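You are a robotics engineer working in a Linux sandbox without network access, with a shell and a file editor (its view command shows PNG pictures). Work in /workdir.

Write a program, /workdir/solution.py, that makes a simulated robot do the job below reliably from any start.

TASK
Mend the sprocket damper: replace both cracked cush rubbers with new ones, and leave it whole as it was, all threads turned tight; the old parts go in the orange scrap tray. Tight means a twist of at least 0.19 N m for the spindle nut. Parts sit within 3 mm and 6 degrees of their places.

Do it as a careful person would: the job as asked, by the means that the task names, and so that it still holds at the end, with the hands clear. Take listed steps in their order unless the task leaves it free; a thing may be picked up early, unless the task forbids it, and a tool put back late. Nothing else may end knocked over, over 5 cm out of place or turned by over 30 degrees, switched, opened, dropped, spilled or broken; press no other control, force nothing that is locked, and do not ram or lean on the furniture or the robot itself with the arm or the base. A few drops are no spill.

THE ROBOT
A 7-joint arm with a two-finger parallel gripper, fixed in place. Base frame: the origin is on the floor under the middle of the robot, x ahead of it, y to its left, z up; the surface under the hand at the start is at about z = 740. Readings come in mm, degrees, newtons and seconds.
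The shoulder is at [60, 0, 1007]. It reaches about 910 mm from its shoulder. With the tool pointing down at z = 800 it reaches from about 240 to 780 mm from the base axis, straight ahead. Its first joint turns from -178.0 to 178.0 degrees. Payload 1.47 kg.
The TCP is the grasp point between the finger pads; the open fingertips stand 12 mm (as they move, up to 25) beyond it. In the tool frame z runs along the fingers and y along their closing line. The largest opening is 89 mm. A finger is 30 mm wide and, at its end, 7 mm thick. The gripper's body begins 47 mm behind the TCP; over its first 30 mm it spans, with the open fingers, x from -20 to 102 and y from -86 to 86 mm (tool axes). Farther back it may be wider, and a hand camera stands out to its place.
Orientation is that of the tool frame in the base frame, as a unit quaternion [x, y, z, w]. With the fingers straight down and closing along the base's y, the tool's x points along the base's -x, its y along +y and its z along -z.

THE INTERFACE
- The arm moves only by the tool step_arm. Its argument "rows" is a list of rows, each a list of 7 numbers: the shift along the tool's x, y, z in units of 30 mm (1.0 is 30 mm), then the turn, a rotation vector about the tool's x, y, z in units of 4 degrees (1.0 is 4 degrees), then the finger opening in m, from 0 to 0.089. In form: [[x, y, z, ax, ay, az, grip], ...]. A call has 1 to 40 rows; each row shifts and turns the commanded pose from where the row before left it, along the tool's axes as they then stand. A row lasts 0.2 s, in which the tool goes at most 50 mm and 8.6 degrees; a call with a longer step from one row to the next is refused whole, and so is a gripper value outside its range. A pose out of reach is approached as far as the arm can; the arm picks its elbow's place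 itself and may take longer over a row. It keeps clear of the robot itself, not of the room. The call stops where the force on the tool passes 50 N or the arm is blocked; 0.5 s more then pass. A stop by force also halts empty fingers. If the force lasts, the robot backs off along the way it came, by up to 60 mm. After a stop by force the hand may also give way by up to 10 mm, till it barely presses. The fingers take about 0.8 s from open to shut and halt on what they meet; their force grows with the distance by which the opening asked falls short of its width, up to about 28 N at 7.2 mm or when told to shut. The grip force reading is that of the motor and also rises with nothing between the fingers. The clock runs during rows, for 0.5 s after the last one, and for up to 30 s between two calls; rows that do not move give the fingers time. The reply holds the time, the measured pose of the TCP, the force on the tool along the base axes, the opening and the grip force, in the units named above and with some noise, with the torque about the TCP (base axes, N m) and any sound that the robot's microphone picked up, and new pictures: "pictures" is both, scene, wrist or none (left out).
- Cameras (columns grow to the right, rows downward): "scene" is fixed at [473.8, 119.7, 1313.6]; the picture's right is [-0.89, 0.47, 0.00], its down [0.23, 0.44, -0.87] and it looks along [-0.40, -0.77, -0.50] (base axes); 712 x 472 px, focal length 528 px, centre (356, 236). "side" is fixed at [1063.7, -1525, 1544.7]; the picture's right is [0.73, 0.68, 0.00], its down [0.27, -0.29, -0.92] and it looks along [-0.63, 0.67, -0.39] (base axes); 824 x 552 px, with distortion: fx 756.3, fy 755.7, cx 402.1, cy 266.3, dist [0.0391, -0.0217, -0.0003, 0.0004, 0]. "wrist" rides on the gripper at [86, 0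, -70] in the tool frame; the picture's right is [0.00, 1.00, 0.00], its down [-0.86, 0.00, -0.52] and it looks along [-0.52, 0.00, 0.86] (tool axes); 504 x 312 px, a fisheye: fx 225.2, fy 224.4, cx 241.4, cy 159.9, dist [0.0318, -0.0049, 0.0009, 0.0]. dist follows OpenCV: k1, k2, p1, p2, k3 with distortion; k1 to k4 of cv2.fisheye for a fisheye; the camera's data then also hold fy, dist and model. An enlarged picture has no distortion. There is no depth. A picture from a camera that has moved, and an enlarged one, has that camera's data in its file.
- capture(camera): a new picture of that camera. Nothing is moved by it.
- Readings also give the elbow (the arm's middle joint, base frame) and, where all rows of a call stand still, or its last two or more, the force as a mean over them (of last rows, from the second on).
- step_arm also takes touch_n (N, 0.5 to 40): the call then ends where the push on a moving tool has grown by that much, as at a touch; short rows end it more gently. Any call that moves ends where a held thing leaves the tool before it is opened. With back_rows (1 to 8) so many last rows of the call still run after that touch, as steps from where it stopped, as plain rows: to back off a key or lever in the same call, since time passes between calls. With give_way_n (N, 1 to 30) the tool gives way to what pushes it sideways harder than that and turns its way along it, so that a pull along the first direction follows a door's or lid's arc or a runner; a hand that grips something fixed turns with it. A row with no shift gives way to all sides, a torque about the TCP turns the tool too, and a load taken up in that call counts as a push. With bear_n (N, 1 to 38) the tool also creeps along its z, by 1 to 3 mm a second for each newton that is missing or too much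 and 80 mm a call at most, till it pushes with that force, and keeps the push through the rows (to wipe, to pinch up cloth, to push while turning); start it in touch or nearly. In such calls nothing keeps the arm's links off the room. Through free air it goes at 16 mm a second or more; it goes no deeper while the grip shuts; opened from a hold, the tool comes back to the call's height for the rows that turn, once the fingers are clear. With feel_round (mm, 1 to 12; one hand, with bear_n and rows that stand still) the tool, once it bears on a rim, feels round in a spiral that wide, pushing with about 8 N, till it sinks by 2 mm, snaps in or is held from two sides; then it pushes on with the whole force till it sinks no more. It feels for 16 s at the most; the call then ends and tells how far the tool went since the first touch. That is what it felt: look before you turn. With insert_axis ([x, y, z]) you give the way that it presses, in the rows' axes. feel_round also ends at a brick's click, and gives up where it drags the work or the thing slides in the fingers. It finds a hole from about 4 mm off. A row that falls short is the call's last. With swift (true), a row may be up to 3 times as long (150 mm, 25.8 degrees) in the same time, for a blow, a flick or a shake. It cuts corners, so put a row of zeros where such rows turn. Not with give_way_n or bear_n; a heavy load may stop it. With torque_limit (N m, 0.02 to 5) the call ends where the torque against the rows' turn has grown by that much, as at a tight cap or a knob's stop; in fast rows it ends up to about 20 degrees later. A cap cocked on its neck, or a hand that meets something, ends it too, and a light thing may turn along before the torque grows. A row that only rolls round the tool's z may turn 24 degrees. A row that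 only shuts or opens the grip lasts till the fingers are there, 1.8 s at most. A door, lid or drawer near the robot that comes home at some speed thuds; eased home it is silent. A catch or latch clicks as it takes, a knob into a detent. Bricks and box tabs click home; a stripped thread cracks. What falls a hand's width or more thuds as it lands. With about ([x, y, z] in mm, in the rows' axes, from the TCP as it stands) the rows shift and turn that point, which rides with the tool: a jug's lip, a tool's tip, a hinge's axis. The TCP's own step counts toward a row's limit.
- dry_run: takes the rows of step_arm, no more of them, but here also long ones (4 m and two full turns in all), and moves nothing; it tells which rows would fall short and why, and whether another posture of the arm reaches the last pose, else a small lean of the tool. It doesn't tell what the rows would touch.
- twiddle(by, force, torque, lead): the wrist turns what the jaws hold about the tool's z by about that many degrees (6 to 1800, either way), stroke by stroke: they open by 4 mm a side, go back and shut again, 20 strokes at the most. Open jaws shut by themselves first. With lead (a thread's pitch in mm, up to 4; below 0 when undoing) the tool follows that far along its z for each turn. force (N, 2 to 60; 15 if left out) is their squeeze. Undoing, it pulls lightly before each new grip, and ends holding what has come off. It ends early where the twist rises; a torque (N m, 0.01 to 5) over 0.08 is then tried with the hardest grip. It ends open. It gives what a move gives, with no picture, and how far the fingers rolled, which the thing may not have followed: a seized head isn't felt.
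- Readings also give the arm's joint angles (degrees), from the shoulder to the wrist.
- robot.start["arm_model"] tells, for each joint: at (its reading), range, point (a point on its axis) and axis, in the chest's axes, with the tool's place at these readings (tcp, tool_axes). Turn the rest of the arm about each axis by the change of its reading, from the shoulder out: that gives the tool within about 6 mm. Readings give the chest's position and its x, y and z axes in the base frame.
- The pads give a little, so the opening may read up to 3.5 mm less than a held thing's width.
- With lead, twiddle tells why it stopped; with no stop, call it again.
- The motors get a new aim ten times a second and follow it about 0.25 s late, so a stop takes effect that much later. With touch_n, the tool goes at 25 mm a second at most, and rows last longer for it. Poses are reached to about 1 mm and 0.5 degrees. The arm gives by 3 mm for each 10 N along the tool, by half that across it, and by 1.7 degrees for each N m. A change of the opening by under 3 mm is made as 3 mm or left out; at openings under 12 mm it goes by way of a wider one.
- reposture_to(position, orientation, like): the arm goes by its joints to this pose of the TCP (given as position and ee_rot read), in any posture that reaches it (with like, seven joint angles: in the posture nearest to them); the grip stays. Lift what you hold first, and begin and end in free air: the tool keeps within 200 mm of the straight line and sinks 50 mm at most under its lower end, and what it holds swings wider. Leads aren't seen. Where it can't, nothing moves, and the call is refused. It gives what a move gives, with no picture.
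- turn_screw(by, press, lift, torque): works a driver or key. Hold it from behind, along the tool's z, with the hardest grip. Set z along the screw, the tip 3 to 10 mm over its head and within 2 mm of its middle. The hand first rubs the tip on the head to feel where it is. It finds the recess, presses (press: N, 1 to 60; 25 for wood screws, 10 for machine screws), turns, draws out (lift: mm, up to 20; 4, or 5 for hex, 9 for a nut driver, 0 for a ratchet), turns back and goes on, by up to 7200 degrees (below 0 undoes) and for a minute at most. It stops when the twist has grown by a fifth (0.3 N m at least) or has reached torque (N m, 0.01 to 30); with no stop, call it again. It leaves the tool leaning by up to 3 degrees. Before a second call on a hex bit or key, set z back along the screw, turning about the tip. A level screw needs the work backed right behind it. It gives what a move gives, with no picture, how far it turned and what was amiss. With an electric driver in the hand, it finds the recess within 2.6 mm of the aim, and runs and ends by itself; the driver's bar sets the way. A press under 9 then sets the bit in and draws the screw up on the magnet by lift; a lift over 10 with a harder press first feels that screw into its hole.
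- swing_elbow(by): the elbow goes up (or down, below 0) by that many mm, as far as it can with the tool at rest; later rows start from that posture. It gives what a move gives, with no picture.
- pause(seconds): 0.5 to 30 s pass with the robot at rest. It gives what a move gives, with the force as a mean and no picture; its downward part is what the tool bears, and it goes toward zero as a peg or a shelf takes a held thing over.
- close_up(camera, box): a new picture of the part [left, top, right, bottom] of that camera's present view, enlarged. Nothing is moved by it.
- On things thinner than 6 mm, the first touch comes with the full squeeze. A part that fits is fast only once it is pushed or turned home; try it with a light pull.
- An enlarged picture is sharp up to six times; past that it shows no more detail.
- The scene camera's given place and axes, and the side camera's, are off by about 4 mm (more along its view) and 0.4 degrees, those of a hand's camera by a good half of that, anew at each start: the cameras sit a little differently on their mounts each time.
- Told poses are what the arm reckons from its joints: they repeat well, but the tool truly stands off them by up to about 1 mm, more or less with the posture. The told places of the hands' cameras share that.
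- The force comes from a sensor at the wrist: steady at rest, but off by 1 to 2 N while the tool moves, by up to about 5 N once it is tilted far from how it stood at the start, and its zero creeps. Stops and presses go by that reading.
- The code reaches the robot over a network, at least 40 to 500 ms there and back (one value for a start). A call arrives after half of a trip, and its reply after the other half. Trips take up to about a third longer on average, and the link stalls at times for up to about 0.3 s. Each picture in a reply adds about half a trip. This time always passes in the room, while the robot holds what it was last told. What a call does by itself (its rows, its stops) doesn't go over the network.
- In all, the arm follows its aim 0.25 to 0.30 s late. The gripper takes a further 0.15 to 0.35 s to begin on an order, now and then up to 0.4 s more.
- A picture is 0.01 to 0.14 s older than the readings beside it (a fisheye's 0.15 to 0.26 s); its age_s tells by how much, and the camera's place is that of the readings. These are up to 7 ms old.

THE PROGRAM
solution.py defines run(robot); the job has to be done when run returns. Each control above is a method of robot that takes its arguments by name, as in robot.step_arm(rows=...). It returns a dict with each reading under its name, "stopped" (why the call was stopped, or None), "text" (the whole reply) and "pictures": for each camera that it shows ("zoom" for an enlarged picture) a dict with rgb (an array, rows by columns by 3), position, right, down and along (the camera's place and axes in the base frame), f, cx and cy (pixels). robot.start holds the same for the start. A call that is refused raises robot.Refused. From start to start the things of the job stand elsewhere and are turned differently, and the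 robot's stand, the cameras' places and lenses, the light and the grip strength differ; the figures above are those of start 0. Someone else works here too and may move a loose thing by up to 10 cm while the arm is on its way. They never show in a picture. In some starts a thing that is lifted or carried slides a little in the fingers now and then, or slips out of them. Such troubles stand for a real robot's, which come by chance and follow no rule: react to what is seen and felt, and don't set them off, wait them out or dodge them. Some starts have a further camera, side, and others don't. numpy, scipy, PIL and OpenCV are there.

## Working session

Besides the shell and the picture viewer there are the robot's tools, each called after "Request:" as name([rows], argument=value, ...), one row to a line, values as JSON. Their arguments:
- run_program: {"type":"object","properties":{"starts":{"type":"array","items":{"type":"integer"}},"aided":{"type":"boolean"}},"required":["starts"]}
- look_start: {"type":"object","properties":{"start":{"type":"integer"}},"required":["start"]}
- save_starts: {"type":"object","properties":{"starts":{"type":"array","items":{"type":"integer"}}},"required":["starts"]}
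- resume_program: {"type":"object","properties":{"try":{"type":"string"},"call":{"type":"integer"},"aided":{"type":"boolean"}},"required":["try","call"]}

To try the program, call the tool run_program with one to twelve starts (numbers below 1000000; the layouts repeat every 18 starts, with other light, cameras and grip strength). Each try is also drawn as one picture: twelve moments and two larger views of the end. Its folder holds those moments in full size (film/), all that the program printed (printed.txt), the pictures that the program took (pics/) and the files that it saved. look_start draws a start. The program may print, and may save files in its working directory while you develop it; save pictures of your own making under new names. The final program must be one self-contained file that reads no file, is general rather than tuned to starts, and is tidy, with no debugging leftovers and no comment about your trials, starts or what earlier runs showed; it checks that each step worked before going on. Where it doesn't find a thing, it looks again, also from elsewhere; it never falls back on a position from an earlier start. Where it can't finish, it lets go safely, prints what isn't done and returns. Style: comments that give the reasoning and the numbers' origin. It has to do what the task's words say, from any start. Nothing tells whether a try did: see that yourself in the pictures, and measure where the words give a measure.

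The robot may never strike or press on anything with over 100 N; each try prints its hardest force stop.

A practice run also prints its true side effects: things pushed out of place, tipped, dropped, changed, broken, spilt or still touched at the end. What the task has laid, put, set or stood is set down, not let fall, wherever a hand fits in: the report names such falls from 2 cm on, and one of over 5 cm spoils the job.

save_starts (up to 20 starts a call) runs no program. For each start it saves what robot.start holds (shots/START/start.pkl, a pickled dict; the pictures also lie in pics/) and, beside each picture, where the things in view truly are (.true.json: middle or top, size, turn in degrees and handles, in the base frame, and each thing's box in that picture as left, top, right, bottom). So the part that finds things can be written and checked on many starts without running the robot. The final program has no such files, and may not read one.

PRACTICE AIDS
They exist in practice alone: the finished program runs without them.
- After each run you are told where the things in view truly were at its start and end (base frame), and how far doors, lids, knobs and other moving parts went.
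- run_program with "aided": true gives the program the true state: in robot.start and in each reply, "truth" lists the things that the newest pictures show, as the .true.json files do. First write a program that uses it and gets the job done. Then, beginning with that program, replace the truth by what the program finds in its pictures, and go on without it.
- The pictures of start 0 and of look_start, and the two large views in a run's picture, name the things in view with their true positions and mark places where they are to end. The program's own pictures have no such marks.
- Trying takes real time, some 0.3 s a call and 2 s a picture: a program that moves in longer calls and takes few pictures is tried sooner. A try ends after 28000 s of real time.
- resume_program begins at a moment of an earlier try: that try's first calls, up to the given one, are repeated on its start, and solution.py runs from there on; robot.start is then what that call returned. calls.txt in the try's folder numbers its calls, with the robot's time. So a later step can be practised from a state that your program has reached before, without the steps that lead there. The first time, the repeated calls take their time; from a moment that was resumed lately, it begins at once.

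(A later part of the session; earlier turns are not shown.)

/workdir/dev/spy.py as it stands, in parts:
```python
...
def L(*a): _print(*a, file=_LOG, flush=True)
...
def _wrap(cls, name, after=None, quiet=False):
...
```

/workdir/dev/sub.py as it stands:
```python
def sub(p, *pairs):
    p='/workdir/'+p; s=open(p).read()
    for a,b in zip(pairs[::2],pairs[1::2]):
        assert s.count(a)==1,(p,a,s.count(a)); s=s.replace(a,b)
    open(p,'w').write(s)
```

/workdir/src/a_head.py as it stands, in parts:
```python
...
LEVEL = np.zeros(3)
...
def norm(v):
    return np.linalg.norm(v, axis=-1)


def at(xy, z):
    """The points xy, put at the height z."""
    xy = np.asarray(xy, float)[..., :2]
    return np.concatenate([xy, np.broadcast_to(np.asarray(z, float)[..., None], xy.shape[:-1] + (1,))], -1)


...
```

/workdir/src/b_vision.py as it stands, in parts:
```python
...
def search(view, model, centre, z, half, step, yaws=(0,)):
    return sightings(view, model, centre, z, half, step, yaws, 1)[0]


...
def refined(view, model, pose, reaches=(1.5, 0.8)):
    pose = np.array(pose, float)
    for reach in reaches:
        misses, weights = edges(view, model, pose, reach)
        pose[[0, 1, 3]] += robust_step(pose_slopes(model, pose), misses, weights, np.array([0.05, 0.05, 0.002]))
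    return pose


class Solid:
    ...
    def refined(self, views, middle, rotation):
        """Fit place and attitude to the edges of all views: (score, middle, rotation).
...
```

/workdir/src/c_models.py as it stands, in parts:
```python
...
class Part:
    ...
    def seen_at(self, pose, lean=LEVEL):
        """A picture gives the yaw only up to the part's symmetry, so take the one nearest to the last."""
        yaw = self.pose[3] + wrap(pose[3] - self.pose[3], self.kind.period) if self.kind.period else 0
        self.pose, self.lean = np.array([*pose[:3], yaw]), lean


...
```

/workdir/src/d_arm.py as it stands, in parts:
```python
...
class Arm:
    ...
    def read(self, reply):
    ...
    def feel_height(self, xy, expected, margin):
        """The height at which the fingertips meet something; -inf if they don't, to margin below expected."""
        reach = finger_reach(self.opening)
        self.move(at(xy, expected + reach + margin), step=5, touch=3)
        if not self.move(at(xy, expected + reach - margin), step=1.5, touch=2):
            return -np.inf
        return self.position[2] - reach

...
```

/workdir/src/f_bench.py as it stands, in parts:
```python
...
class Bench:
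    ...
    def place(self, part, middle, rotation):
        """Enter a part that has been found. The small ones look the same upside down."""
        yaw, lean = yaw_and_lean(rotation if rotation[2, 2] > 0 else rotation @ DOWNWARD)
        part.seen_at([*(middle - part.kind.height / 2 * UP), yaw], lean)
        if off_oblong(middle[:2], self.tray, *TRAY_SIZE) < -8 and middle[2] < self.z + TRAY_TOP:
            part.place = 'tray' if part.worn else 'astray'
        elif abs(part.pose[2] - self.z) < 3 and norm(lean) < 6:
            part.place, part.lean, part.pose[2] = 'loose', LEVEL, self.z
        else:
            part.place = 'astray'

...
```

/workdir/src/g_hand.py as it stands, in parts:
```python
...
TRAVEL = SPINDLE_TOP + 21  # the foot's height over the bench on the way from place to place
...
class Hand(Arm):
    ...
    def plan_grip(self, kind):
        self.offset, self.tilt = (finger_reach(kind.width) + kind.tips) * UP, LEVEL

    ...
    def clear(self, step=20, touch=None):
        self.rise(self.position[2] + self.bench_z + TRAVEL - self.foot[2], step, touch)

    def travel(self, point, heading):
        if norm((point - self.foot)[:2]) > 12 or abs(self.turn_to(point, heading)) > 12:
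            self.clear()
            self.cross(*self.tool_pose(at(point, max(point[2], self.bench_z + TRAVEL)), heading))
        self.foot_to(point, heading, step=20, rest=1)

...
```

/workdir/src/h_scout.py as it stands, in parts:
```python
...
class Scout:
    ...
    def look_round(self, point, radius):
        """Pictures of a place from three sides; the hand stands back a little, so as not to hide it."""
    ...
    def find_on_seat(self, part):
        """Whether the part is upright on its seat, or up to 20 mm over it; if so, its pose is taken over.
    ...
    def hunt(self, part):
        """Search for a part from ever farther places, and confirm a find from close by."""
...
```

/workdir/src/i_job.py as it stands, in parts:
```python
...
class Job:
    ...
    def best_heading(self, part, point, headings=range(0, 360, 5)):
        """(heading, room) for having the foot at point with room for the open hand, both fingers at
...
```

```bash
cd /workdir && cat src/g_hand.py src/h_scout.py
```

```text
# ------------------------------------------------------------------------------------------------
# The hand, moved by the foot of the part that it holds or is about to take

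TRAVEL = SPINDLE_TOP + 21  # the foot's height over the bench on the way from place to place
MOST_LEAN = 32             # the camera still clears the bench by 20 mm at this lean


class Hand(Arm):
    """offset is the foot in tool axes, tilt the lean (seen from the heading) at which the part stands
    upright, and twist the part's yaw over the heading."""

    def __init__(self, robot):
        super().__init__(robot)
        self.bench_z = 740.0  # the task's figure, until the true height has been felt
        self.twist = 0.0
        self.plan_grip(NUT)

    def plan_grip(self, kind):
        self.offset, self.tilt = (finger_reach(kind.width) + kind.tips) * UP, LEVEL

    @property
    def foot(self):
        return self.position + self.rotation @ self.offset

    def tool_pose(self, point, heading):
        """The (position, heading, lean) of the tool that puts the foot on point."""
        lean = attitude(heading) @ self.tilt
        for _ in range(2):
            lean = reaching_lean(point - attitude(heading, lean) @ self.offset, lean)
        return point - attitude(heading, lean) @ self.offset, heading, lean

    def foot_to(self, point, heading=None, **options):
        if heading is None:
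            heading = heading_and_lean(self.aim_rotation)[0]
        return self.move(*self.tool_pose(point, heading), **options)

    def lift(self, by, step):
        self.rise(self.position[2] + by, step)

    def clear(self, step=20, touch=None):
        self.rise(self.position[2] + self.bench_z + TRAVEL - self.foot[2], step, touch)

    def travel(self, point, heading):
        if norm((point - self.foot)[:2]) > 12 or abs(self.turn_to(point, heading)) > 12:
            self.clear()
            self.cross(*self.tool_pose(at(point, max(point[2], self.bench_z + TRAVEL)), heading))
        self.foot_to(point, heading, step=20, rest=1)

    def close_on(self, part):
        """Grip, and note how the part lies in the fingers. The gap may be wider by a nut's corners."""
        kind = part.kind
        self.jaws(0)
        gap = self.gap
        if not -3.5 < gap - kind.width < 4.5:
            self.jaws(kind.opening)
            raise Trouble(f'the fingers shut to {gap} mm')
        self.holding, part.place = True, 'hand'
        rotation = self.aim_rotation.T @ part.rotation
        swing = np.cross(rotation[:, 2] * np.sign(rotation[2, 2]), UP)
        angle = np.degrees(np.arcsin(min(norm(swing), 1)))
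        self.tilt = swing / max(norm(swing), 1e-9) * min(angle, MOST_LEAN)
        depth = kind.solid.depth(DOWNWARD @ spun(self.tilt) @ rotation)
        self.offset = self.rotation.T @ (part.middle - self.position) + depth * spun(-self.tilt) @ UP
        self.twist = part.pose[3] - self.heading

    def reckon(self, part):
        part.pose, part.lean = np.array([*self.foot, self.heading + self.twist]), LEVEL

    def let_go(self, part, place):
        self.reckon(part)
        part.place = place
        self.jaws(part.kind.opening)
        self.lift(part.kind.height - part.kind.tips + 8, step=6)
        self.plan_grip(part.kind)


# ------------------------------------------------------------------------------------------------
# Looking for things. The score limits lie between what true matches reach (0.6 and more for an upright
# model, 0.5 for a solid) and what clutter does.

class Scout:
    def __init__(self, robot, hand):
        self.robot, self.hand, self.eye = robot, hand, Eye(robot, hand)
        self.bench = None

    def find_damper(self):
        """The sprocket's pose. Guesses come from the first pictures, then from looks all round."""
        hand, z = self.hand, self.hand.bench_z
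        guesses = [g for picture in self.robot.start['pictures'].values() for g in damper_guesses(View(picture), z)]
        # From here the hand passes over anything on the bench, and the whole sprocket is in view.
        high = z + 320
        hand.rise(high)
        for way in (None, 0, -45, 45, -90, 90):
            if way is not None:
                hand.move(at(SHOULDER[:2] + 480 * unit(way), high + 60), way, rest=1)
                guesses = damper_guesses(self.eye.wide(), z)
            for pose, score in sorted(guesses, key=lambda guess: -guess[1])[:2]:
                if score < 0.28:
                    break
                hand.move(at(pose, high), azimuth(pose) - np.copysign(135, hand.roll), rest=1)
                view = self.eye.close(pose[:3], 120)
                pose, score = search(view, CARRIER.rims, pose[:2], pose[2], 60, 1, CARRIER.yaws)
                if score > 0.45:
                    return refined(view, DISC_RIMS, pose)
        raise Trouble('the damper was not found')

    def survey(self):
        """Measure the damper and map the bench. Returns the stack from the top down, and the new rubbers."""
        hand, eye = self.hand, self.eye
        carrier = self.find_damper()
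        xy = carrier[:2]
        # Pictures give heights poorly, so all of them are counted from a touch on the spindle's tip.
        hand.opening = 0
        hand.move(at(xy, hand.bench_z + SPINDLE_TOP + 55), step=20)
        tip = hand.feel_height(xy, hand.bench_z + SPINDLE_TOP, 10)
        hand.lift(40, step=20)
        if abs(tip - SPINDLE_TOP - hand.bench_z) > 15:
            raise Trouble('the spindle is not where it was seen')
        z = hand.bench_z = tip - SPINDLE_TOP
        hand.opening = 89
        wide, whole, top = [], [], []
        for roll in np.copysign(1, hand.roll) * np.array([135, 45, -45, -135]):
            hand.move(at(xy, z + 270), azimuth(xy) - roll, rest=2)
            wide.append(eye.wide().picture)
            whole.append(eye.close(at(xy, z + 30), 115).picture)
            top.append(eye.close(at(xy, z + 160), 35).picture)

        def rough(pictures, model, height, yaws):
            found = [search(View(picture), model, xy, z + height, 10, 0.7, yaws) for picture in pictures]
            return max(found, key=lambda sighting: sighting[1])[0]

        plate, carrier, nut, tip = eye.calibrate([
            (PLATE_RIMS, rough(whole, PLATE_RIMS, 0, np.arange(0, 90, 1.5)), whole),
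            (DISC_RIMS, [*xy, z + CARRIER.seat, carrier[3]], whole),
            (NUT.rims, rough(top, NUT.rims, NUT.seat, NUT.yaws), top),
            (TIP_RIM, [*xy, tip, 0], top)])
        hub = (2 * nut[:2] + tip[:2] + carrier[:2]) / 4
        stack = [Part(name, kind, [*hub, z + kind.seat, yaw], 'hub') for name, kind, yaw in (
            ('nut', NUT, nut[3]), ('washer', WASHER, 0), ('spacer', SPACER, 0), ('carrier', CARRIER, carrier[3]))]
        views = [View(picture, eye.mount) for picture in wide]
        self.bench = bench = Bench(views, plate, hub)
        tray, score = max((tray_in(view, hub, z, 420) for view in views), key=lambda sighting: sighting[1])
        if score > 0.3:
            bench.tray = tray
        else:
            self.find_tray()
        spares = self.spares_in(views)
        bench.parts = stack + spares
        bench.outline()
        return stack, spares

    def spares_in(self, views):
        """The two new rubbers: dark things of the right shape on bare bench. One that doesn't show counts
        as lost, and is searched for when its turn comes."""
        bench, found = self.bench, []
        for view in views:
            for pose, score in sightings(view, RUBBER.rims, bench.hub, bench.z, 400, 1.5, count=12):
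                around, top = ring_colours(view, pose, [23, 29], 0), ring_colours(view, pose, [9, 11, 13], 26)
                bare = bench.is_bare(around)
                if (score > 0.45 and bare.mean() > 0.25 and bench.is_bare(top).mean() < 0.6
                        and np.median(top) < 0.75 * np.median(around[bare])):
                    found.append((score, pose))
        spares = []
        for _, pose in sorted(found, key=lambda sighting: -sighting[0]):
            if all(norm(pose - spare.pose) > 25 for spare in spares):
                spares.append(Part('new rubber', RUBBER, pose, 'bench'))
        near = spares[0].pose if spares else [*bench.hub, bench.z, 0]
        return (spares + [Part('new rubber', RUBBER, near, 'lost') for _ in range(2)])[:2]

    def find_tray(self):
        """Look at the tray from above. If it has been moved, what lies in it has gone along."""
        bench = self.bench
        for stand in bench.stands(bench.hub if bench.tray is None else bench.tray[:2]):
            for _ in range(3):
                self.hand.travel(at(stand, bench.z + TRAVEL), azimuth(stand))
                tray, score = tray_in(self.eye.wide(), stand, bench.z, 250)
                if score < 0.5:
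                    break
                for part in bench.parts:
                    if part.place == 'tray':
                        turn = wrap(tray[3] - bench.tray[3], 180)
                        part.pose[:2] = tray[:2] + turned(part.pose[:2] - bench.tray[:2], turn)
                bench.tray = tray
                if norm(tray[:2] - stand) < 15:
                    return
                stand = tray[:2]
        raise GiveUp('the scrap tray was not found')

    def look_round(self, point, radius):
        """Pictures of a place from three sides; the hand stands back a little, so as not to hide it."""
        hand, views = self.hand, []
        hand.opening = 89
        hand.plan_grip(NUT)
        for roll in np.copysign(1, hand.roll) * np.array([120, 0, -120]):
            heading = azimuth(point) - roll
            hand.travel(at(point[:2] + radius / 3 * unit(heading), self.bench.z + TRAVEL + radius / 4), heading)
            views.append(self.eye.close(point, radius))
        return views

    def cracked_rubbers(self, carrier):
        """The two cracked rubbers among the five. They have gone grey, and are at least twice as pale."""
        bench = self.bench
        cups = [np.array([*(bench.hub + CUP_RING * unit(carrier.seat[3] + a)), bench.z + RUBBER.seat, 0])
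                for a in FIFTHS]
        views = []
        for radius in (75, 90, 105):
            views += self.look_round(at(bench.hub, bench.z + 85), radius)
            pale = np.median([[np.median(ring_colours(view, cup, [8.5, 10, 11.5], RUBBER.height).mean(1))
                               for cup in cups] for view in views], 0)
            order = np.argsort(-pale)
            if pale[order[1]] > 1.25 * pale[order[2]]:
                rubbers = [Part('cracked rubber' if worn else 'sound rubber', RUBBER, cup, 'hub', worn)
                           for cup, worn in zip(cups, pale >= pale[order[1]])]
                bench.parts += rubbers
                return [rubber for rubber in rubbers if rubber.worn]
        raise GiveUp('the cracked rubbers cannot be told from the sound ones')

    def sight(self, part):
        """Measure a part that should stand upright within 20 mm of its pose."""
        kind = part.kind
        view = self.eye.close(part.middle, kind.radius + 30)
        step = 1.0 if kind is CARRIER else 0.5
        for pose, score in sightings(view, kind.rims, part.pose[:2], part.pose[2], 20, step, kind.yaws):
            if score > 0.55 and all(norm((pose - other.pose)[:3]) > 15 for other in self.bench.others(part)):
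                return part.seen_at(refined(view, DISC_RIMS if kind is CARRIER else kind.rims, pose))
        raise Trouble('it does not stand where it was')

    def find_on_seat(self, part):
        """Whether the part is upright on its seat, or up to 20 mm over it; if so, its pose is taken over.
        The spindle or the cup hides much of it, so it is felt for, and then a weak match is enough."""
        hand, kind, seat = self.hand, part.kind, part.seat
        hand.opening = kind.feeler
        hand.plan_grip(kind)
        hand.travel(at(seat, self.bench.z + TRAVEL), azimuth(seat))
        foot = hand.feel_height(seat[:2], seat[2] + kind.height + 9, 11) - kind.height
        hand.clear()
        if foot > -np.inf:
            for view in self.look_round(at(seat, foot + kind.height), kind.radius + 25):
                pose, score = search(view, kind.rims, seat[:2], foot, 2, 0.5, kind.yaws)
                if score > 0.4:
                    part.seen_at([*seat[:2], foot, refined(view, kind.rims, pose)[3]])
                    part.place = 'hub'
                    return True
        return False

    def hunt(self, part):
        """Search for a part from ever farther places, and confirm a find from close by."""
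        bench, kind = self.bench, part.kind
        if part.seat is not None and norm((part.pose - part.seat)[:2]) < 40 and self.find_on_seat(part):
            return
        if kind is RUBBER:
            # The scrapped rubbers must be where they are thought to be, or one could be taken for this.
            self.find_tray()
        for stand in bench.stands(part.pose[:2]):
            views = self.look_round(at(stand, bench.z + 50), 120)
            for score, middle, rotation in self.guesses(part, views, stand)[:2]:
                if score < 0.35:
                    break
                score, middle, rotation = kind.solid.refined(self.look_round(middle, kind.radius + 25),
                                                             middle, rotation)
                if score > 0.45:
                    return bench.place(part, middle, rotation)
        raise GiveUp(f'the {part.name} was not found')

    def guesses(self, part, views, stand):
        """(score, middle, rotation), the best first. Each level is searched in tiles that are small
        enough for the perspective to be the same all over them."""
        bench, kind, found = self.bench, part.kind, []
        for centre, radius, floor in [(stand, 110, bench.z)] + bench.floors(part):
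            half = radius / np.ceil(radius / 38)
            ticks = np.arange(half - radius, radius, 2 * half)
            for xy in [centre + (x, y) for x in ticks for y in ticks]:
                if norm(xy - stand) < 150:
                    found += kind.solid.sightings(views, kind.attitudes, xy, floor, half)

        def best(guesses):
            return sorted((guess for guess in guesses if bench.fits(part, *guess[1:])), key=lambda guess: -guess[0])

        return best(kind.solid.refined(views, *guess[1:]) for guess in best(found)[:8])
```

```bash
cd /workdir && cat src/i_job.py; cat dev/build.sh dev/show.sh dev/spy.py dev/drop.py dev/sub.py
```

```text
# ------------------------------------------------------------------------------------------------
# The job

LOOK = 75      # the foot's height over a part from which the camera sees it between the open fingers
TORQUE = 0.35  # N m: well over the 0.19 asked for, and within what the fingers can pass on


class Job:
    def __init__(self, robot):
        self.hand = Hand(robot)
        self.scout = Scout(robot, self.hand)
        self.troubles = (Trouble, robot.Refused)
        self.bench = None
        self.plan = []
        # Only a part that was gripped upright, and has met nothing since, is fit to go on.
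        self.square = False
        self.setbacks = 0
        self.chance = np.random.default_rng(0)

    def best_of(self, options):
        """The (merit, ...) with the most merit; after setbacks it varies, so as not to fail alike again."""
        if not options:
            raise Trouble('the hand cannot get there')
        return max(options, key=lambda option: option[0] + self.setbacks * self.chance.normal())[1:]

    def best_heading(self, part, point, headings=range(0, 360, 5)):
        """(heading, room) for having the foot at point with room for the open hand, both fingers at
        one height, little turning, and the last joint away from its stop."""
        hand, options = self.hand, []
        for heading in headings:
            position, _, lean = hand.tool_pose(point, heading)
            if hand.reaches(position, heading, lean):
                on_axis = norm(point[:2] - self.bench.hub) < 15
                room = 20 if on_axis else self.bench.room(position, attitude(heading, lean), part)
                merit = (min(room, 20) - 3 * abs(lean[:2] @ unit(heading))
                         - norm(lean - attitude(heading) @ hand.tilt) - 0.01 * abs(hand.turn_to(position, heading))
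                         - 0.1 * max(abs(hand.roll_at(position, heading)) - 145, 0))
                options.append((merit, heading, room))
        return self.best_of(options)

    # Taking hold

    def grip_headings(self, part):
        return part.pose[3] + 90 + np.arange(0, 360, part.kind.flats or 5)

    def grip(self, part, heading):
        """Come down round an upright part and shut the fingers."""
        hand, kind, point = self.hand, part.kind, part.pose[:3]
        hand.settle(*hand.tool_pose(point + (max(kind.height - kind.tips, 10) + 6) * UP, heading), step=15)
        if kind is WASHER and part.place != 'hub':
            # It is so thin that the fingertips have to rest on the bench.
            arrived = hand.foot_to(point - 6 * UP, step=2, touch=2) and hand.foot[2] < point[2] + 0.5
        else:
            # On the spindle the washer overhangs the spacer, so the fingers can reach past its underside.
            arrived = not hand.foot_to(point - (kind is WASHER) * UP, step=4, touch=4, rest=1)
        if not arrived:
            raise Trouble('the fingers did not come down beside it')
        hand.close_on(part)
        self.square = norm(hand.tilt) < 3

    def take_off(self, part):
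        hand = self.hand
        hand.plan_grip(part.kind)
        heading, _ = self.best_heading(part, part.pose[:3], self.grip_headings(part))
        hand.opening = part.kind.opening
        hand.travel(part.pose[:3] + 45 * UP, heading)
        self.grip(part, heading)
        if part.kind is NUT:
            # The thread is six turns long.
            hand.twiddle(-720, torque=0.6, calls=6)
            if not hand.holding:
                raise Trouble('it did not come off its thread')
        hand.lift(30, step=3)

    def pick_up(self, part):
        hand, kind = self.hand, part.kind
        hand.plan_grip(kind)
        headings = self.grip_headings(part)
        if kind is CARRIER:
            # Grip it so that the last joint can also turn it back to the yaw that it had on the hub.
            headings = [h for h in headings if abs(hand.roll_at(part.seat, h + part.seat[3] - part.pose[3])) < 150]
        heading, room = self.best_heading(part, part.pose[:3], headings)
        if room < 2:
            part.place = 'astray'
            return
        hand.opening = kind.opening
        hand.travel(part.pose[:3] + LOOK * UP, heading)
        planned = part.pose.copy()
        self.scout.sight(part)
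        # If it has been moved, the grip has to be planned anew.
        if norm((part.pose - planned)[:2]) < 8:
            self.grip(part, heading + part.pose[3] - planned[3])
            hand.lift(20, step=6)

    def salvage(self, part):
        """Take up a part that lies on its side, leans, or is hemmed in. The fingers close across its axis,
        and are pitched toward that axis, so that pitching them back sets the part upright again."""
        hand, kind, options = self.hand, part.kind, []
        floor = part.middle[2] - kind.solid.depth(part.rotation)
        outside = hand_points(kind.opening)
        # deepest is how far the fingertips are to go past the part's middle.
        deepest, most_lean, pitches = 8, MOST_LEAN + 3, range(-90, 91, 15)
        if kind is CARRIER:
            # Its disc is in the fingers' way, so the hand has to lean nearly as it does.
            deepest, most_lean, pitches = kind.height / 2 - kind.tips, 45, (-12, 0, 12)
        for turn, pitch, shift in product(range(0, 360, {NUT: 30, CARRIER: 36}.get(kind, 15)), pitches, (-8, 0, 8)):
            rotation = part.rotation @ attitude(turn + 90) @ spun([0, pitch, 0])
            heading, lean = heading_and_lean(rotation)
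            level = part.middle + rotation @ [shift, 0, -finger_reach(kind.width)]
            if norm(lean) > most_lean or abs(rotation[2, 1]) > 0.35 or not hand.reaches(level, heading, lean):
                continue
            depth = min(deepest, (level[2] + (outside @ rotation[2]).min() - floor) / -rotation[2, 2])
            overlap = kind.height / 2 * np.cos(np.radians(pitch))
            room = self.bench.room(level + depth * rotation[:, 2], rotation, part, floor + 2)
            if depth + overlap > 2 and room > -8:
                merit = (2 * min(room, 6) + min(depth + overlap, 6) - 0.12 * max(abs(pitch) - MOST_LEAN, 0)
                         - 0.05 * norm(lean) - 8 * abs(rotation[2, 1]) - 0.15 * abs(shift)
                         - 3 * (kind is NUT and turn % 60 != 0))
                options.append((merit, level, rotation, overlap))
        level, rotation, overlap = self.best_of(options)
        along, (heading, lean) = rotation[:, 2], heading_and_lean(rotation)
        ready = level + (deepest - 35) * along
        hand.opening = kind.opening
        hand.cross(at(ready, max(hand.position[2], ready[2])), heading, lean)
        if hand.move(ready, heading, lean, step=5, touch=4):
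            raise Trouble('something is in the way')
        hand.settle(ready, heading, lean)
        hand.move(level + deepest * along, heading, lean, step=2, touch=2)
        if (hand.position - level) @ along + overlap < 1.5:
            raise Trouble('the fingers did not come down beside it')
        hand.close_on(part)
        self.square = False
        hand.lift(20, step=4)

    # Putting down

    def set_down(self, part, xy, floor, place):
        """Lower the part until it is felt to rest, let go, and see that it stands."""
        hand = self.hand
        hand.travel(at(xy, floor + 40), self.best_heading(part, at(xy, floor))[0])
        touch = 4 if part.kind is CARRIER else 2
        rests = (hand.foot_to(at(xy, floor + 4), step=5, touch=touch + 1)
                 or hand.foot_to(at(xy, floor - 10), step=1.5, touch=touch))
        if not rests or hand.foot[2] > floor + 14:
            self.bench.uneven.append(xy)
            raise Trouble('it did not come to rest on a flat place')
        hand.let_go(part, place)
        part.pose[2] = floor
        hand.foot_to(part.pose[:3] + LOOK * UP, step=20, rest=1)
        self.scout.sight(part)

    def park(self, part):
        self.set_down(part, self.bench.parking(part), self.bench.z, 'bench')

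    def scrap(self, part):
        self.scout.find_tray()
        self.set_down(part, self.bench.scrap_place(part), self.bench.z + TRAY_FLOOR, 'tray')

    # Fitting

    def slip_on(self, part):
        """Bring the part over the spindle or the cup, and feel it into place."""
        hand, kind, seat = self.hand, part.kind, part.seat
        mouth = at(seat, self.bench.z + kind.mouth)
        if kind is CARRIER:
            # Any fifth of a turn fits the pins into the rubbers; its former yaw is preferred.
            headings = [h for h in seat[3] - hand.twist + FIFTHS if hand.reaches(mouth, h, LEVEL)]
            heading, _ = self.best_heading(part, seat[:3], headings[:1])
        else:
            heading, _ = self.best_heading(part, seat[:3])
        hand.travel(mouth + 15 * UP, heading)
        self.square = False
        for spiral in (3, 5):
            hand.foot_to(mouth + 3 * UP, step=3, touch=3)
            hand.settle(*hand.tool_pose(mouth + 3 * UP, heading))
            hand.feel_in(kind.push, spiral)
            if hand.foot[2] < self.bench.z + kind.entered:
                return
            hand.foot_to(at(hand.foot, mouth[2] + 15), step=5)
        raise Trouble('it did not go on')

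    def press_home(self, part):
        """Feel the part's top against the height that it had, and press on it where that is called for."""
        hand, kind = self.hand, part.kind
        top = part.seat[2] + kind.height
        hand.jaws(kind.feeler)

        def proud(force=0):
            if force:
                hand.press(force)
            return hand.feel_height(part.seat[:2], top, 4) - top

        # A push fit takes up to 35 N, and a rubber that has not snapped in stands over 3 mm proud.
        slack, last_push = (2.4, 45) if kind is RUBBER else (1.5, 20)
        height = proud()
        if kind is RUBBER and height > -slack:
            height = proud(37)
        if height > slack:
            height = proud(last_push)
        if abs(height) > slack:
            raise Trouble('it is not home')

    def fit(self, part):
        self.slip_on(part)
        if part.kind is NUT:
            self.hand.twiddle(720, TORQUE, calls=4)
        tight = part.kind is not NUT or 'rose to the torque' in self.hand.stopped
        self.hand.let_go(part, 'hub')
        if not tight:
            raise Trouble('it did not get tight')
        self.press_home(part)
        # The carrier would sit just as low with its pins between the rubbers, so its yaw is checked.
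        if part.kind is CARRIER and not (self.scout.find_on_seat(part)
                                         and abs(wrap(part.pose[3] - part.seat[3], 72)) < 8):
            raise Trouble('its pins are not in the rubbers')
        part.seen_at(part.seat)
        part.place = 'home'

    # The order of things

    def advance(self, part, goal):
        """One step toward the goal, from wherever the part is. After a setback the hand rises by feel."""
        self.hand.clear(step=10, touch=20 if self.setbacks else None)
        if part.place == 'lost':
            self.scout.hunt(part)
        elif part.place == 'astray':
            self.salvage(part)
        elif part.place == 'hub':
            self.take_off(part)
        elif part.place != 'hand':
            self.pick_up(part)
        elif goal == 'tray':
            self.scrap(part)
        elif goal == 'home' and self.square:
            self.fit(part)
        else:
            self.park(part)

    def bring(self, part, goal):
        """After any trouble, a part that isn't in the fingers is looked for before it is touched again."""
        self.setbacks = 0
        for _ in range(60):
            if part.place == goal:
                return
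            try:
                self.advance(part, goal)
            except self.troubles as trouble:
                print(f'{part.name}: {trouble}')
                self.setbacks += 1
                if not self.hand.holding:
                    if part.place == 'hand':
                        self.hand.reckon(part)
                    part.place = 'lost'
            if self.setbacks > 12:
                break
        raise GiveUp(f'the {part.name} could not be brought to its place')

    def attempt(self, look):
        """Looking changes nothing, so it can simply be done again."""
        for _ in range(2):
            try:
                return look()
            except self.troubles as trouble:
                print(trouble)
        return look()

    def check_scrap(self, cracked):
        hand = self.hand
        hand.opening = 89
        self.scout.find_tray()
        for part in cracked:
            try:
                hand.travel(at(part.pose, self.bench.z + TRAVEL), hand.heading)
                self.scout.sight(part)
            except Trouble:
                part.place = 'lost'
                self.bring(part, 'tray')

    def mend(self):
        stack, spares = self.attempt(self.scout.survey)
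        self.bench = self.scout.bench
        self.plan = [(part, 'home') for part in spares + stack[::-1]]
        for part in stack:
            self.bring(part, 'bench')
        cracked = self.attempt(lambda: self.scout.cracked_rubbers(stack[-1]))
        for old, new in zip(cracked, spares):
            new.seat = old.seat
        self.plan[:0] = [(part, 'tray') for part in cracked]
        for part, goal in self.plan:
            self.bring(part, goal)
        self.attempt(lambda: self.check_scrap(cracked))

    def stand_down(self):
        """Put down whatever is still in the fingers, and take the hand clear of the work."""
        hand = self.hand
        for part, _ in self.plan:
            if part.place == 'hand' and hand.holding:
                with suppress(GiveUp, *self.troubles):
                    self.park(part)
        with suppress(*self.troubles):
            if hand.holding:
                hand.foot_to(at(hand.foot, hand.bench_z - 5), step=4, touch=3)
                hand.jaws(89)
            hand.rise(hand.bench_z + 280, touch=20)


def run(robot):
    job = Job(robot)
    try:
        job.mend()
        print('Done: both rubbers are replaced, the nut is tight, and the old rubbers are in the tray.')
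    except (GiveUp, Trouble, robot.Refused) as reason:
        left = [f'the {part.name} is not {"in the tray" if goal == "tray" else "fitted"}'
                for part, goal in job.plan if part.place != goal]
        print(f'Not done: {reason}.', '; '.join(left) if job.plan else 'Nothing has been taken apart.')
    job.stand_down()
cd /workdir; if [ "$1" = final ]; then cat src/*.py > solution.py; else cat src/*.py dev/spy.py > solution.py; fi; python -m py_compile solution.py && wc -l solution.py
# usage: show.sh RUN  -> the recovery-related lines of a log
grep -E '^!!|DROP|GUESS|FOUND|salvage|none|Trace|Error' runs/$1/log.txt | cut -c1-${2:-210}

# ---------------- dev logging ----------------
import pickle, traceback, functools, time
np.set_printoptions(precision=1, suppress=True, linewidth=200)
_LOG = open('log.txt', 'w'); _DATA = []
def L(*a): _print(*a, file=_LOG, flush=True)
_print = print
def print(*a, **k):
    L('!!', *a); _print(*a, **k)
class Spy:
    def __init__(s, robot): s.r = robot; s.start = robot.start; s.truth = robot.start.get('truth', []); s.t = 0; s.n = 0; s.Refused = robot.Refused
    def __getattr__(s, name):
        def call(**kw):
            r = getattr(s.r, name)(**kw); s.n += 1
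            if 'truth' in r: s.truth = r['truth']
            if 't' in r:
                s.t = r['t']; s.last = r
                opts = {k: v for k, v in kw.items() if k != 'rows'}
                extra = ' | '.join(x for x in r['text'].split('\n') if not x.startswith('stopped') and x.split(':')[0] not in ('t','position','ee_rot','ft_force','wrist_torque','finger_gap','gripper_force','joint angles','elbow','chest position','chest axes','stopped','mean force',"joints allow a turn about the tool's z of"))
                L('      #%d t%.0f' % (s.n, s.t), name[:4], len(kw.get('rows', [])), opts or '', r['position'], 'F', r['ft_force'], 'gap', r['finger_gap'], r['gripper_force'], 'q7', r['joint angles'][6], 'ez %d' % r['elbow'][2], (r['stopped'] or '').replace('stopped in ', '').replace('the force on the tool changed by as much as was asked; the commanded pose', 'TOUCH')[:60], extra.replace('stopped','')[:160])
            return r
        return call
_S = None
_NAMES = {'nut': 'spindle nut', 'washer': 'spindle washer', 'spacer': 'wheel spacer', 'carrier': 'sprocket carrier', 'new rubber': 'black cush', 'cracked rubber': 'cracked cush'}
def _true(name, near):
    T = [t for t in _S.truth if _NAMES.get(name, name) in t['name'] and 'centre' in t]
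    return min(T, key=lambda t: norm(np.array(t['centre']) - near)) if T else None
def _wrap(cls, name, after=None, quiet=False):
    f = getattr(cls, name)
    @functools.wraps(f)
    def g(self, *a, **k):
        if not quiet: L('>', name, *[x.name for x in a if isinstance(x, Part)], '#%d t%.0f' % (_S.n, _S.t))
        r = f(self, *a, **k)
        if after: after(self, r, *a)
        return r
    setattr(cls, name, g)
def _survey(s, r):
    b = s.bench; t = _true('carrier', at(b.hub, 840))
    L('  SURVEY z %.1f' % b.z, 'mount', s.eye.mount.round(2), 'hub', b.hub, t and b.hub - t['centre'][:2], 'tray', b.tray, 'spares', [(p.pose[:2], p.place) for p in r[1]])
_sightings = sightings; _LAST = []
def sightings(*a, **k):
    r = _sightings(*a, **k); _LAST[:] = r; return r
_sight = Scout.sight
def _sight2(s, part):
    try: _sight(s, part); ok = True
    except Trouble: ok = False; raise
    finally:
        t = _true(part.name, part.middle)
        L('  SIGHT', part.name, 'scores %.2f %.2f' % (_LAST[0][1], _LAST[1][1]) if len(_LAST) > 1 else _LAST, part.pose if ok else 'none', t and ('true', t['centre'], t['tilt'], 'err', part.pose[:2] - t['centre'][:2]))
Scout.sight = _sight2
def _tilt(r): return np.degrees(np.arccos(min(1, abs(r[2, 2]))))
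def _guesses(s, r, part, views, stand):
    t = _true(part.name, at(stand, 760))
    L('  GUESS', part.name, 'stand', stand, ' | '.join('%.2f %s t%.0f' % (sc, m, _tilt(rot)) for sc, m, rot in r[:4]), t and ('true', t['centre'], t['tilt']))
    _DATA.append(dict(tag='far', name=part.name, pics=[v.picture for v in views], mount=s.eye.mount, truth=t, stand=stand, bench=dict(plate=s.bench.plate, hub=s.bench.hub, tray=s.bench.tray, parts=[(p.name, p.pose.copy(), p.place, p.seat, p is part) for p in s.bench.parts])))
_refined = Solid.refined; _R = []
def _ref(self, views, m, r):
    out = _refined(self, views, m, r); _R[:] = [out, views, m, r]; return out
Solid.refined = _ref
def _placed(b, r, part, middle, rotation):
    t = _true(part.name, middle)
    L('  FOUND', part.name, 'score %.2f' % _R[0][0], part.place, middle, 'tilt %.0f' % _tilt(rotation), t and ('true', t['centre'], t['tilt'], 'err', middle - t['centre']))
    _DATA.append(dict(tag='near', name=part.name, pics=[v.picture for v in _R[1]], truth=t, guess=_R[2:], out=_R[0]))
for _n in 'take_off pick_up salvage park scrap fit press_home check_scrap stand_down'.split(): _wrap(Job, _n)
for _n in 'hunt find_tray'.split(): _wrap(Scout, _n)
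_wrap(Scout, 'find_on_seat', lambda s, r, p: L('  FOUND ON SEAT', p.name, r, p.pose, 'seat', p.seat, 'score %.2f' % _LAST[0][1]))
_wrap(Scout, 'survey', _survey); _wrap(Scout, 'guesses', _guesses, True); _wrap(Bench, 'place', _placed, True)
_wrap(Job, 'best_heading', lambda j, r, *a: L('  HEAD %.0f room %.0f' % r, a[1]), True)
_wrap(Hand, 'close_on', lambda h, r, *a: L('  GRIP gap', h.gap, 'offset', h.offset, 'tilt', h.tilt), True)
_wrap(Arm, 'feel_height', lambda h, r, xy, e, m: L('  FELT %.1f' % (r - e)), True)
_wrap(Scout, 'cracked_rubbers', lambda s, r, *a: L('  RUBBERS', [(p.pose[:2], (_true('cracked rubber', p.pose[:3]) or {}).get('centre')) for p in r]))
_run = run
def run(robot):
    global _S
    _S = Spy(robot)
    try: _run(_S)
    except Exception: L(traceback.format_exc()); _print(traceback.format_exc()[-600:])
    finally:
        for d in _DATA: d['pics'] = [{**p, 'rgb': cv2.imencode('.jpg', p['rgb'], [cv2.IMWRITE_JPEG_QUALITY, 97])[1]} for p in d['pics']]
        pickle.dump(_DATA, open('data.pkl', 'wb'))

# ---------------- dev: let parts fall on purpose, to practise the recovery ----------------
_rng = None; _left = {}
PLAN = {'nut': ['hub', 'spindle'], 'washer': ['spindle'], 'spacer': ['spindle'], 'carrier': ['askew']}
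def _drop(j, part, how):
    h, b, rng = j.hand, j.bench, _rng
    lean, z, heading = LEVEL, b.z + TRAVEL, None
    if how == 'side':
        xy = b.parking(part); z = b.z + 60; heading = azimuth(xy) + rng.choice([-90, 90])
        h.travel(at(xy, b.z + TRAVEL), heading)
        lean = at(unit(heading - 90), 0) * 66
        h.move(at(xy, b.z + TRAVEL + 20) - attitude(heading, lean) @ h.offset, heading, lean)
        h.move(at(xy, z) - attitude(heading, lean) @ h.offset, heading, lean, touch=4)
    elif how == 'askew':
        h.travel(at(b.hub + rng.uniform(-3, 3, 2), b.z + SPINDLE_TOP - 15), part.seat[3] - h.twist + rng.uniform(25, 36) * np.sign(h.roll_at(b.hub, h.heading)))
    else:
        for _ in range(100):
            xy = {'hub': b.hub + rng.uniform(10, 55) * unit(rng.uniform(0, 360)), 'plate': b.hub + rng.uniform(85, 115) * unit(rng.uniform(0, 360)),
                  'tray': b.tray[:2] + rng.uniform(-45, 45, 2), 'spindle': b.hub + rng.uniform(-3, 3, 2)}[how]
            if b.lookup(b.inside, xy[None])[0] > 70: break
        h.travel(at(xy, z), azimuth(xy) + rng.uniform(-90, 90))
        if how in ('plate', 'tray'): h.foot_to(at(xy, b.z + (60 if part.kind is CARRIER else 110)), touch=3)
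        h.move(h.position, lean=at(unit(rng.uniform(0, 360)) * rng.uniform(0, 15), 0))
    L('  DROP', part.name, how, h.foot)
    h.jaws(89); h.send([np.zeros(6)] * 5)
    if how == 'side':
        h.reckon(part); part.place = 'lost'
        h.move(h.position + 140 * UP, lean=lean, touch=10)
    raise Trouble('DROP')
def _dropping(name):
    f = getattr(Job, name)
    def g(j, part):
        global _rng
        if _rng is None: _rng = np.random.default_rng(int(abs(j.bench.hub[0]) * 1000))
        todo = _left.setdefault(part.name, list(PLAN.get(part.name, [])))
        if todo and j.square: _drop(j, part, todo.pop(0))
        return f(j, part)
    setattr(Job, name, g)
_dropping('park'); _dropping('fit')

_take = Job.take_off; _once = set()
def _take2(j, part):
    if part.kind is RUBBER and 'r' not in _once or part.kind is WASHER and 'w' not in _once:
        _once.add('r' if part.kind is RUBBER else 'w'); raise Trouble('PRETEND')
    _take(j, part)
Job.take_off = _take2
def sub(p, *pairs):
    p='/workdir/'+p; s=open(p).read()
    for a,b in zip(pairs[::2],pairs[1::2]):
        assert s.count(a)==1,(p,a,s.count(a)); s=s.replace(a,b)
    open(p,'w').write(s)
```

```bash
cd /workdir && ls runs | tail -8; grep -n "PRETEND" runs/029_start4/log.txt runs/029_start12/log.txt; n=$(grep -n "cracked rubber: PRETEND" runs/029_start4/log.txt | cut -d: -f1); sed -n "$((n-3)),$((n+40))p" runs/029_start4/log.txt | cut -c1-200
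```

```text
026_start8
027_start12
027_start3
028_start12
028_start3
029_start10
029_start12
029_start4
runs/029_start4/log.txt:127:!! washer: PRETEND
runs/029_start4/log.txt:369:!! cracked rubber: PRETEND
runs/029_start12/log.txt:70:!! washer: PRETEND
runs/029_start12/log.txt:307:!! cracked rubber: PRETEND
      #330 t840 step 16  [130.7, -595.1, 974.1] F [0.0, 0.1, -0.3] gap 88.8 0.0 q7 116.1 ez 1250  
      #331 t841 step 2  [128.8, -596.0, 973.9] F [0.0, 0.3, -0.3] gap 88.8 0.0 q7 115.8 ez 1248  
  RUBBERS [(array([ 192.1, -584.7]), None), (array([ 109.4, -597.9]), None)]
!! cracked rubber: PRETEND
> hunt cracked rubber #332 t841
> find_on_seat cracked rubber #332 t841
      #333 t845 step 16  [191.9, -584.0, 965.4] F [-0.3, 0.1, -0.1] gap 0.0 23.0 q7 3.2 ez 1248  
      #334 t846 step 2  [191.6, -585.0, 965.6] F [-0.1, -0.1, -0.4] gap 0.0 22.5 q7 3.3 ez 1247  
      #335 t850 step 18 {'touch_n': 3} [191.8, -584.0, 876.1] F [-0.1, 0.0, 0.0] gap 0.0 23.1 q7 4.6 ez 1234  
      #336 t852 step 15 {'touch_n': 2} [191.9, -584.0, 870.5] F [-0.3, 1.8, 0.4] gap 0.0 23.0 q7 4.7 ez 1233 row 6: TOUCH now lies on the row's line, as far along as the 
  FELT 5.2
      #337 t854 step 5  [191.8, -584.3, 967.0] F [-0.2, 0.1, -0.5] gap 0.0 22.7 q7 3.3 ez 1247  
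      #338 t858 step 15  [179.9, -580.7, 965.2] F [0.0, 0.4, -0.7] gap 88.8 0.0 q7 116.7 ez 1252  
      #339 t859 step 2  [179.4, -580.9, 965.8] F [0.0, 0.3, -0.2] gap 88.8 0.2 q7 116.6 ez 1252  
      #341 t863 step 15  [194.7, -597.3, 965.0] F [-0.2, -0.1, -0.2] gap 88.8 0.1 q7 3.4 ez 1238  
      #342 t864 step 2  [194.5, -597.5, 965.2] F [0.1, 0.0, -0.3] gap 88.8 0.0 q7 3.5 ez 1238  
      #344 t868 step 16  [201.8, -576.1, 965.0] F [-0.2, 0.6, 0.2] gap 88.8 0.0 q7 -109.9 ez 1247  
      #345 t869 step 2  [202.0, -576.1, 965.3] F [-0.3, 0.0, -0.2] gap 88.8 0.0 q7 -110.4 ez 1246  
  FOUND ON SEAT cracked rubber True [ 192.1 -584.7  820.4    0. ] seat [ 192.1 -584.7  806.2    0. ] score 0.41
> take_off cracked rubber #346 t869
  HEAD 365 room 8 [ 192.1 -584.7  820.4]
      #347 t870 step 1  [202.0, -576.0, 967.2] F [-0.3, 0.1, -0.3] gap 42.0 0.1 q7 -110.4 ez 1246  
      #348 t872 step 5  [191.8, -584.5, 966.6] F [-0.1, 0.1, -0.3] gap 42.0 0.1 q7 -74.9 ez 1244  
      #349 t874 step 5  [192.3, -585.0, 904.1] F [-0.4, 0.5, -0.3] gap 42.0 0.1 q7 -74.2 ez 1235  
      #350 t875 step 3  [191.9, -584.3, 877.6] F [-0.3, 0.1, -0.4] gap 42.0 0.1 q7 -73.3 ez 1231  
      #351 t877 step 6 {'touch_n': 4} [192.1, -584.9, 859.2] F [-0.2, 0.2, -0.3] gap 42.0 0.1 q7 -73.0 ez 1227  
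      #352 t878 step 1  [192.0, -584.4, 859.5] F [-0.4, 0.2, -0.6] gap 0.0 23.2 q7 -73.3 ez 1226  
      #353 t880 step 1  [191.9, -584.4, 859.4] F [-0.5, 0.1, -0.6] gap 42.4 0.1 q7 -73.3 ez 1226  
!! cracked rubber: the fingers shut to 0.0 mm
      #354 t885 step 11 {'touch_n': 20} [191.9, -584.3, 967.5] F [-0.4, 0.3, -0.4] gap 42.4 0.1 q7 -75.0 ez 1245  
> hunt cracked rubber #354 t885
> find_on_seat cracked rubber #354 t885
      #355 t888 step 11  [192.0, -584.7, 966.6] F [-0.3, 0.4, -0.3] gap 0.0 20.5 q7 3.7 ez 1249  
      #356 t889 step 2  [191.9, -584.7, 967.0] F [-0.4, 0.2, -0.3] gap 0.0 21.0 q7 3.5 ez 1247  
      #357 t894 step 19 {'touch_n': 3} [192.2, -584.4, 875.7] F [-0.1, 0.4, -0.2] gap 0.0 21.3 q7 3.9 ez 1234  
      #358 t896 step 15 {'touch_n': 2} [192.4, -584.5, 871.2] F [-0.4, 0.8, -0.1] gap 0.0 20.9 q7 4.0 ez 1233 row 6: TOUCH now lies on the row's line, as far along as the 
  FELT 5.9
      #359 t897 step 5  [191.2, -584.3, 967.6] F [-0.4, 0.4, -0.4] gap 0.0 21.1 q7 2.7 ez 1248  
      #360 t901 step 15  [179.5, -580.9, 965.1] F [0.0, 0.3, -0.5] gap 88.8 0.0 q7 116.5 ez 1251  
      #361 t902 step 2  [179.4, -581.0, 965.5] F [0.0, 0.4, -0.5] gap 88.8 0.1 q7 116.4 ez 1251  
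      #363 t906 step 15  [193.8, -597.6, 965.6] F [0.4, 0.2, -0.4] gap 88.8 0.1 q7 3.1 ez 1238  
      #364 t907 step 2  [195.3, -597.8, 965.6] F [0.1, 0.5, -0.4] gap 88.8 0.1 q7 3.2 ez 1237  
      #366 t911 step 16  [201.6, -576.2, 965.7] F [-0.4, 0.3, -0.5] gap 88.8 0.1 q7 -111.0 ez 1247  
      #367 t912 step 2  [201.6, -575.1, 965.4] F [-0.4, 0.4, -0.3] gap 88.8 0.0 q7 -110.8 ez 1248  
```

```bash
cd /workdir && n=$(grep -n "cracked rubber: PRETEND" runs/029_start12/log.txt | cut -d: -f1); sed -n "$((n-3)),$((n+30))p" runs/029_start12/log.txt | cut -c1-200
```

```text
      #275 t768 step 16  [468.0, -338.8, 974.3] F [0.3, -0.5, -0.1] gap 88.7 0.1 q7 129.1 ez 1275  
      #276 t770 step 2  [468.7, -339.2, 974.0] F [0.9, 0.0, -0.4] gap 88.7 0.1 q7 129.2 ez 1274  
  RUBBERS [(array([ 498.4, -286.1]), [498.0, -285.0, 819.0]), (array([ 511.5, -368.8]), [511.0, -368.0, 819.0])]
!! cracked rubber: PRETEND
> hunt cracked rubber #277 t770
> find_on_seat cracked rubber #277 t770
      #278 t774 step 16  [498.2, -285.9, 967.8] F [1.2, -0.7, -0.4] gap 0.0 22.6 q7 22.0 ez 1252  
      #279 t776 step 2  [498.1, -286.1, 968.0] F [1.0, -0.6, -0.2] gap 0.0 22.3 q7 22.0 ez 1252  
      #280 t780 step 19 {'touch_n': 3} [498.3, -285.8, 876.3] F [1.0, -0.7, -0.8] gap 0.0 22.7 q7 26.6 ez 1231  
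      #281 t784 step 15 {'touch_n': 2} [498.5, -285.4, 860.8] F [0.5, -0.1, -0.2] gap 0.0 22.9 q7 27.7 ez 1227 row 13: TOUCH now lies on the row's line, as far along as th 
  FELT -5.0
      #282 t786 step 6  [498.1, -286.1, 966.8] F [1.2, -0.6, -0.4] gap 0.0 22.2 q7 22.4 ez 1251  
      #283 t790 step 16  [486.8, -291.8, 964.3] F [0.6, -0.1, -0.1] gap 88.7 0.1 q7 129.8 ez 1280  
      #284 t791 step 2  [486.7, -292.5, 965.9] F [1.2, 0.0, -0.1] gap 88.7 0.1 q7 129.5 ez 1279  
      #286 t796 step 16  [508.8, -293.5, 965.4] F [0.8, -0.3, -0.4] gap 88.7 0.0 q7 23.1 ez 1243  
      #287 t797 step 2  [509.8, -293.3, 965.4] F [0.9, -0.3, -0.2] gap 88.7 0.0 q7 23.3 ez 1242  
      #289 t801 step 16  [498.9, -272.6, 966.2] F [0.7, -0.1, -0.1] gap 88.7 0.1 q7 -83.8 ez 1190  
      #290 t803 step 2  [498.9, -272.6, 966.2] F [0.9, 0.1, -0.3] gap 88.7 0.0 q7 -83.6 ez 1192  
  FOUND ON SEAT cracked rubber True [ 498.4 -286.1  810.7    0. ] seat [ 498.4 -286.1  806.7    0. ] score 0.80
> take_off cracked rubber #291 t803
  HEAD 90 room 5 [ 498.4 -286.1  810.7]
      #292 t805 step 1  [498.2, -286.3, 966.2] F [1.0, 0.0, -0.1] gap 41.6 0.1 q7 -88.6 ez 1187  
      #293 t807 step 5  [498.8, -286.1, 893.7] F [1.1, -0.2, -0.3] gap 41.6 0.1 q7 -85.7 ez 1163  
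      #294 t808 step 3  [498.7, -286.2, 867.4] F [1.1, -0.3, -0.4] gap 41.6 0.1 q7 -84.8 ez 1154  
      #295 t810 step 6 {'touch_n': 4} [498.5, -286.0, 849.6] F [1.1, -0.2, -0.3] gap 41.6 0.1 q7 -84.3 ez 1149  
      #296 t812 step 1  [498.5, -286.1, 850.1] F [0.9, 0.2, -0.1] gap 25.9 28.4 q7 -84.1 ez 1149  
  GRIP gap 25.9 offset [-0.  -0.  39.4] tilt [-0.  0.  0.]
      #297 t815 step 11  [498.5, -285.8, 880.8] F [0.7, 0.0, -0.2] gap 25.9 28.2 q7 -85.2 ez 1161  
      #298 t819 step 9 {'touch_n': 20} [498.4, -285.7, 968.0] F [1.1, 0.1, -0.4] gap 25.9 27.9 q7 -88.5 ez 1189  
> scrap cracked rubber #298 t819
> find_tray #298 t819
      #299 t824 step 16  [359.4, -177.6, 967.5] F [1.2, 0.0, -0.2] gap 25.9 27.7 q7 28.8 ez 1249  
      #300 t825 step 2  [359.6, -177.8, 967.5] F [1.2, -0.1, -0.4] gap 25.9 27.8 q7 28.7 ez 1249  
  HEAD 320 room 17 [ 379.  -191.   744.7]
```

```bash
cd /workdir && cat > /tmp/e.py <<'EOF'
import sys; sys.path.insert(0,'dev')
from sub import sub
s=open('src/h_scout.py').read()
a=s.index("    def find_on_seat"); b=s.index("    def hunt")
s=s[:a]+'''    def sight_on_seat(self, part, foot):
        """Whether the part shows on its seat's axis with its foot at that height. The spindle or the cup
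        hides much of it, so a weak match is enough."""
        kind, seat = part.kind, part.seat
        for view in self.look_round(at(seat, foot + kind.height), kind.radius + 25):
            pose, score = search(view, kind.rims, seat[:2], foot, 2, 0.5, kind.yaws)
            if score > 0.4:
                part.seen_at([*seat[:2], foot, refined(view, kind.rims, pose)[3]])
                return True
        return False

'''+s[b:]
open('src/h_scout.py','w').write(s)
sub('src/h_scout.py','''        if part.seat is not None and norm((part.pose - part.seat)[:2]) < 40 and self.find_on_seat(part):
            return
''','')
sub('src/i_job.py','''    # Taking hold
''','''    def find(self, part):
        """A part that was last near its seat has most likely stayed or slid back there, so it is felt for."""
        hand, kind, seat = self.hand, part.kind, part.seat
        if seat is not None and norm((part.pose - seat)[:2]) < 40:
            hand.opening = kind.feeler
            hand.plan_grip(kind)
            hand.travel(at(seat, self.bench.z + TRAVEL), self.best_heading(part, seat[:3])[0])
            foot = hand.feel_height(seat[:2], seat[2] + kind.height + 9, 11) - kind.height
            hand.clear()
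            if foot > -np.inf and self.scout.sight_on_seat(part, foot):
                part.place = 'hub'
                return
        self.scout.hunt(part)

    # Taking hold
''',
'''            self.scout.hunt(part)
        elif part.place == 'astray':''','''            self.find(part)
        elif part.place == 'astray':''',
'''not (self.scout.find_on_seat(part)
''','''not (self.scout.sight_on_seat(part, part.seat[2])
''')
sub('src/f_bench.py','''        elif abs(part.pose[2] - self.z) < 3 and norm(lean) < 6:
''','''        elif part.seat is not None and norm((part.pose - part.seat)[:3]) < 4 and norm(lean) < 8:
            part.place, part.lean, part.pose[:3] = 'hub', LEVEL, part.seat[:3]
        elif abs(part.pose[2] - self.z) < 3 and norm(lean) < 6:
''')
sub('dev/spy.py',"_wrap(Scout, 'find_on_seat', lambda s, r, p: L(","_wrap(Scout, 'sight_on_seat', lambda s, r, p, f: L(", "'take_off pick_up","'find take_off pick_up")
EOF
python /tmp/e.py && grep -n "def look_round" -A12 src/h_scout.py && sh dev/build.sh
```

```text
115:    def look_round(self, point, radius):
116-        """Pictures of a place from three sides; the hand stands back a little, so as not to hide it."""
117-        hand, views = self.hand, []
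118-        hand.opening = 89
119-        hand.plan_grip(NUT)
120-        for roll in np.copysign(1, hand.roll) * np.array([120, 0, -120]):
121-            heading = azimuth(point) - roll
122-            hand.travel(at(point[:2] + radius / 3 * unit(heading), self.bench.z + TRAVEL + radius / 4), heading)
123-            views.append(self.eye.close(point, radius))
124-        return views
125-
126-    def cracked_rubbers(self, carrier):
127-        """The two cracked rubbers among the five. They have gone grey, and are at least twice as pale."""
1602 solution.py
```

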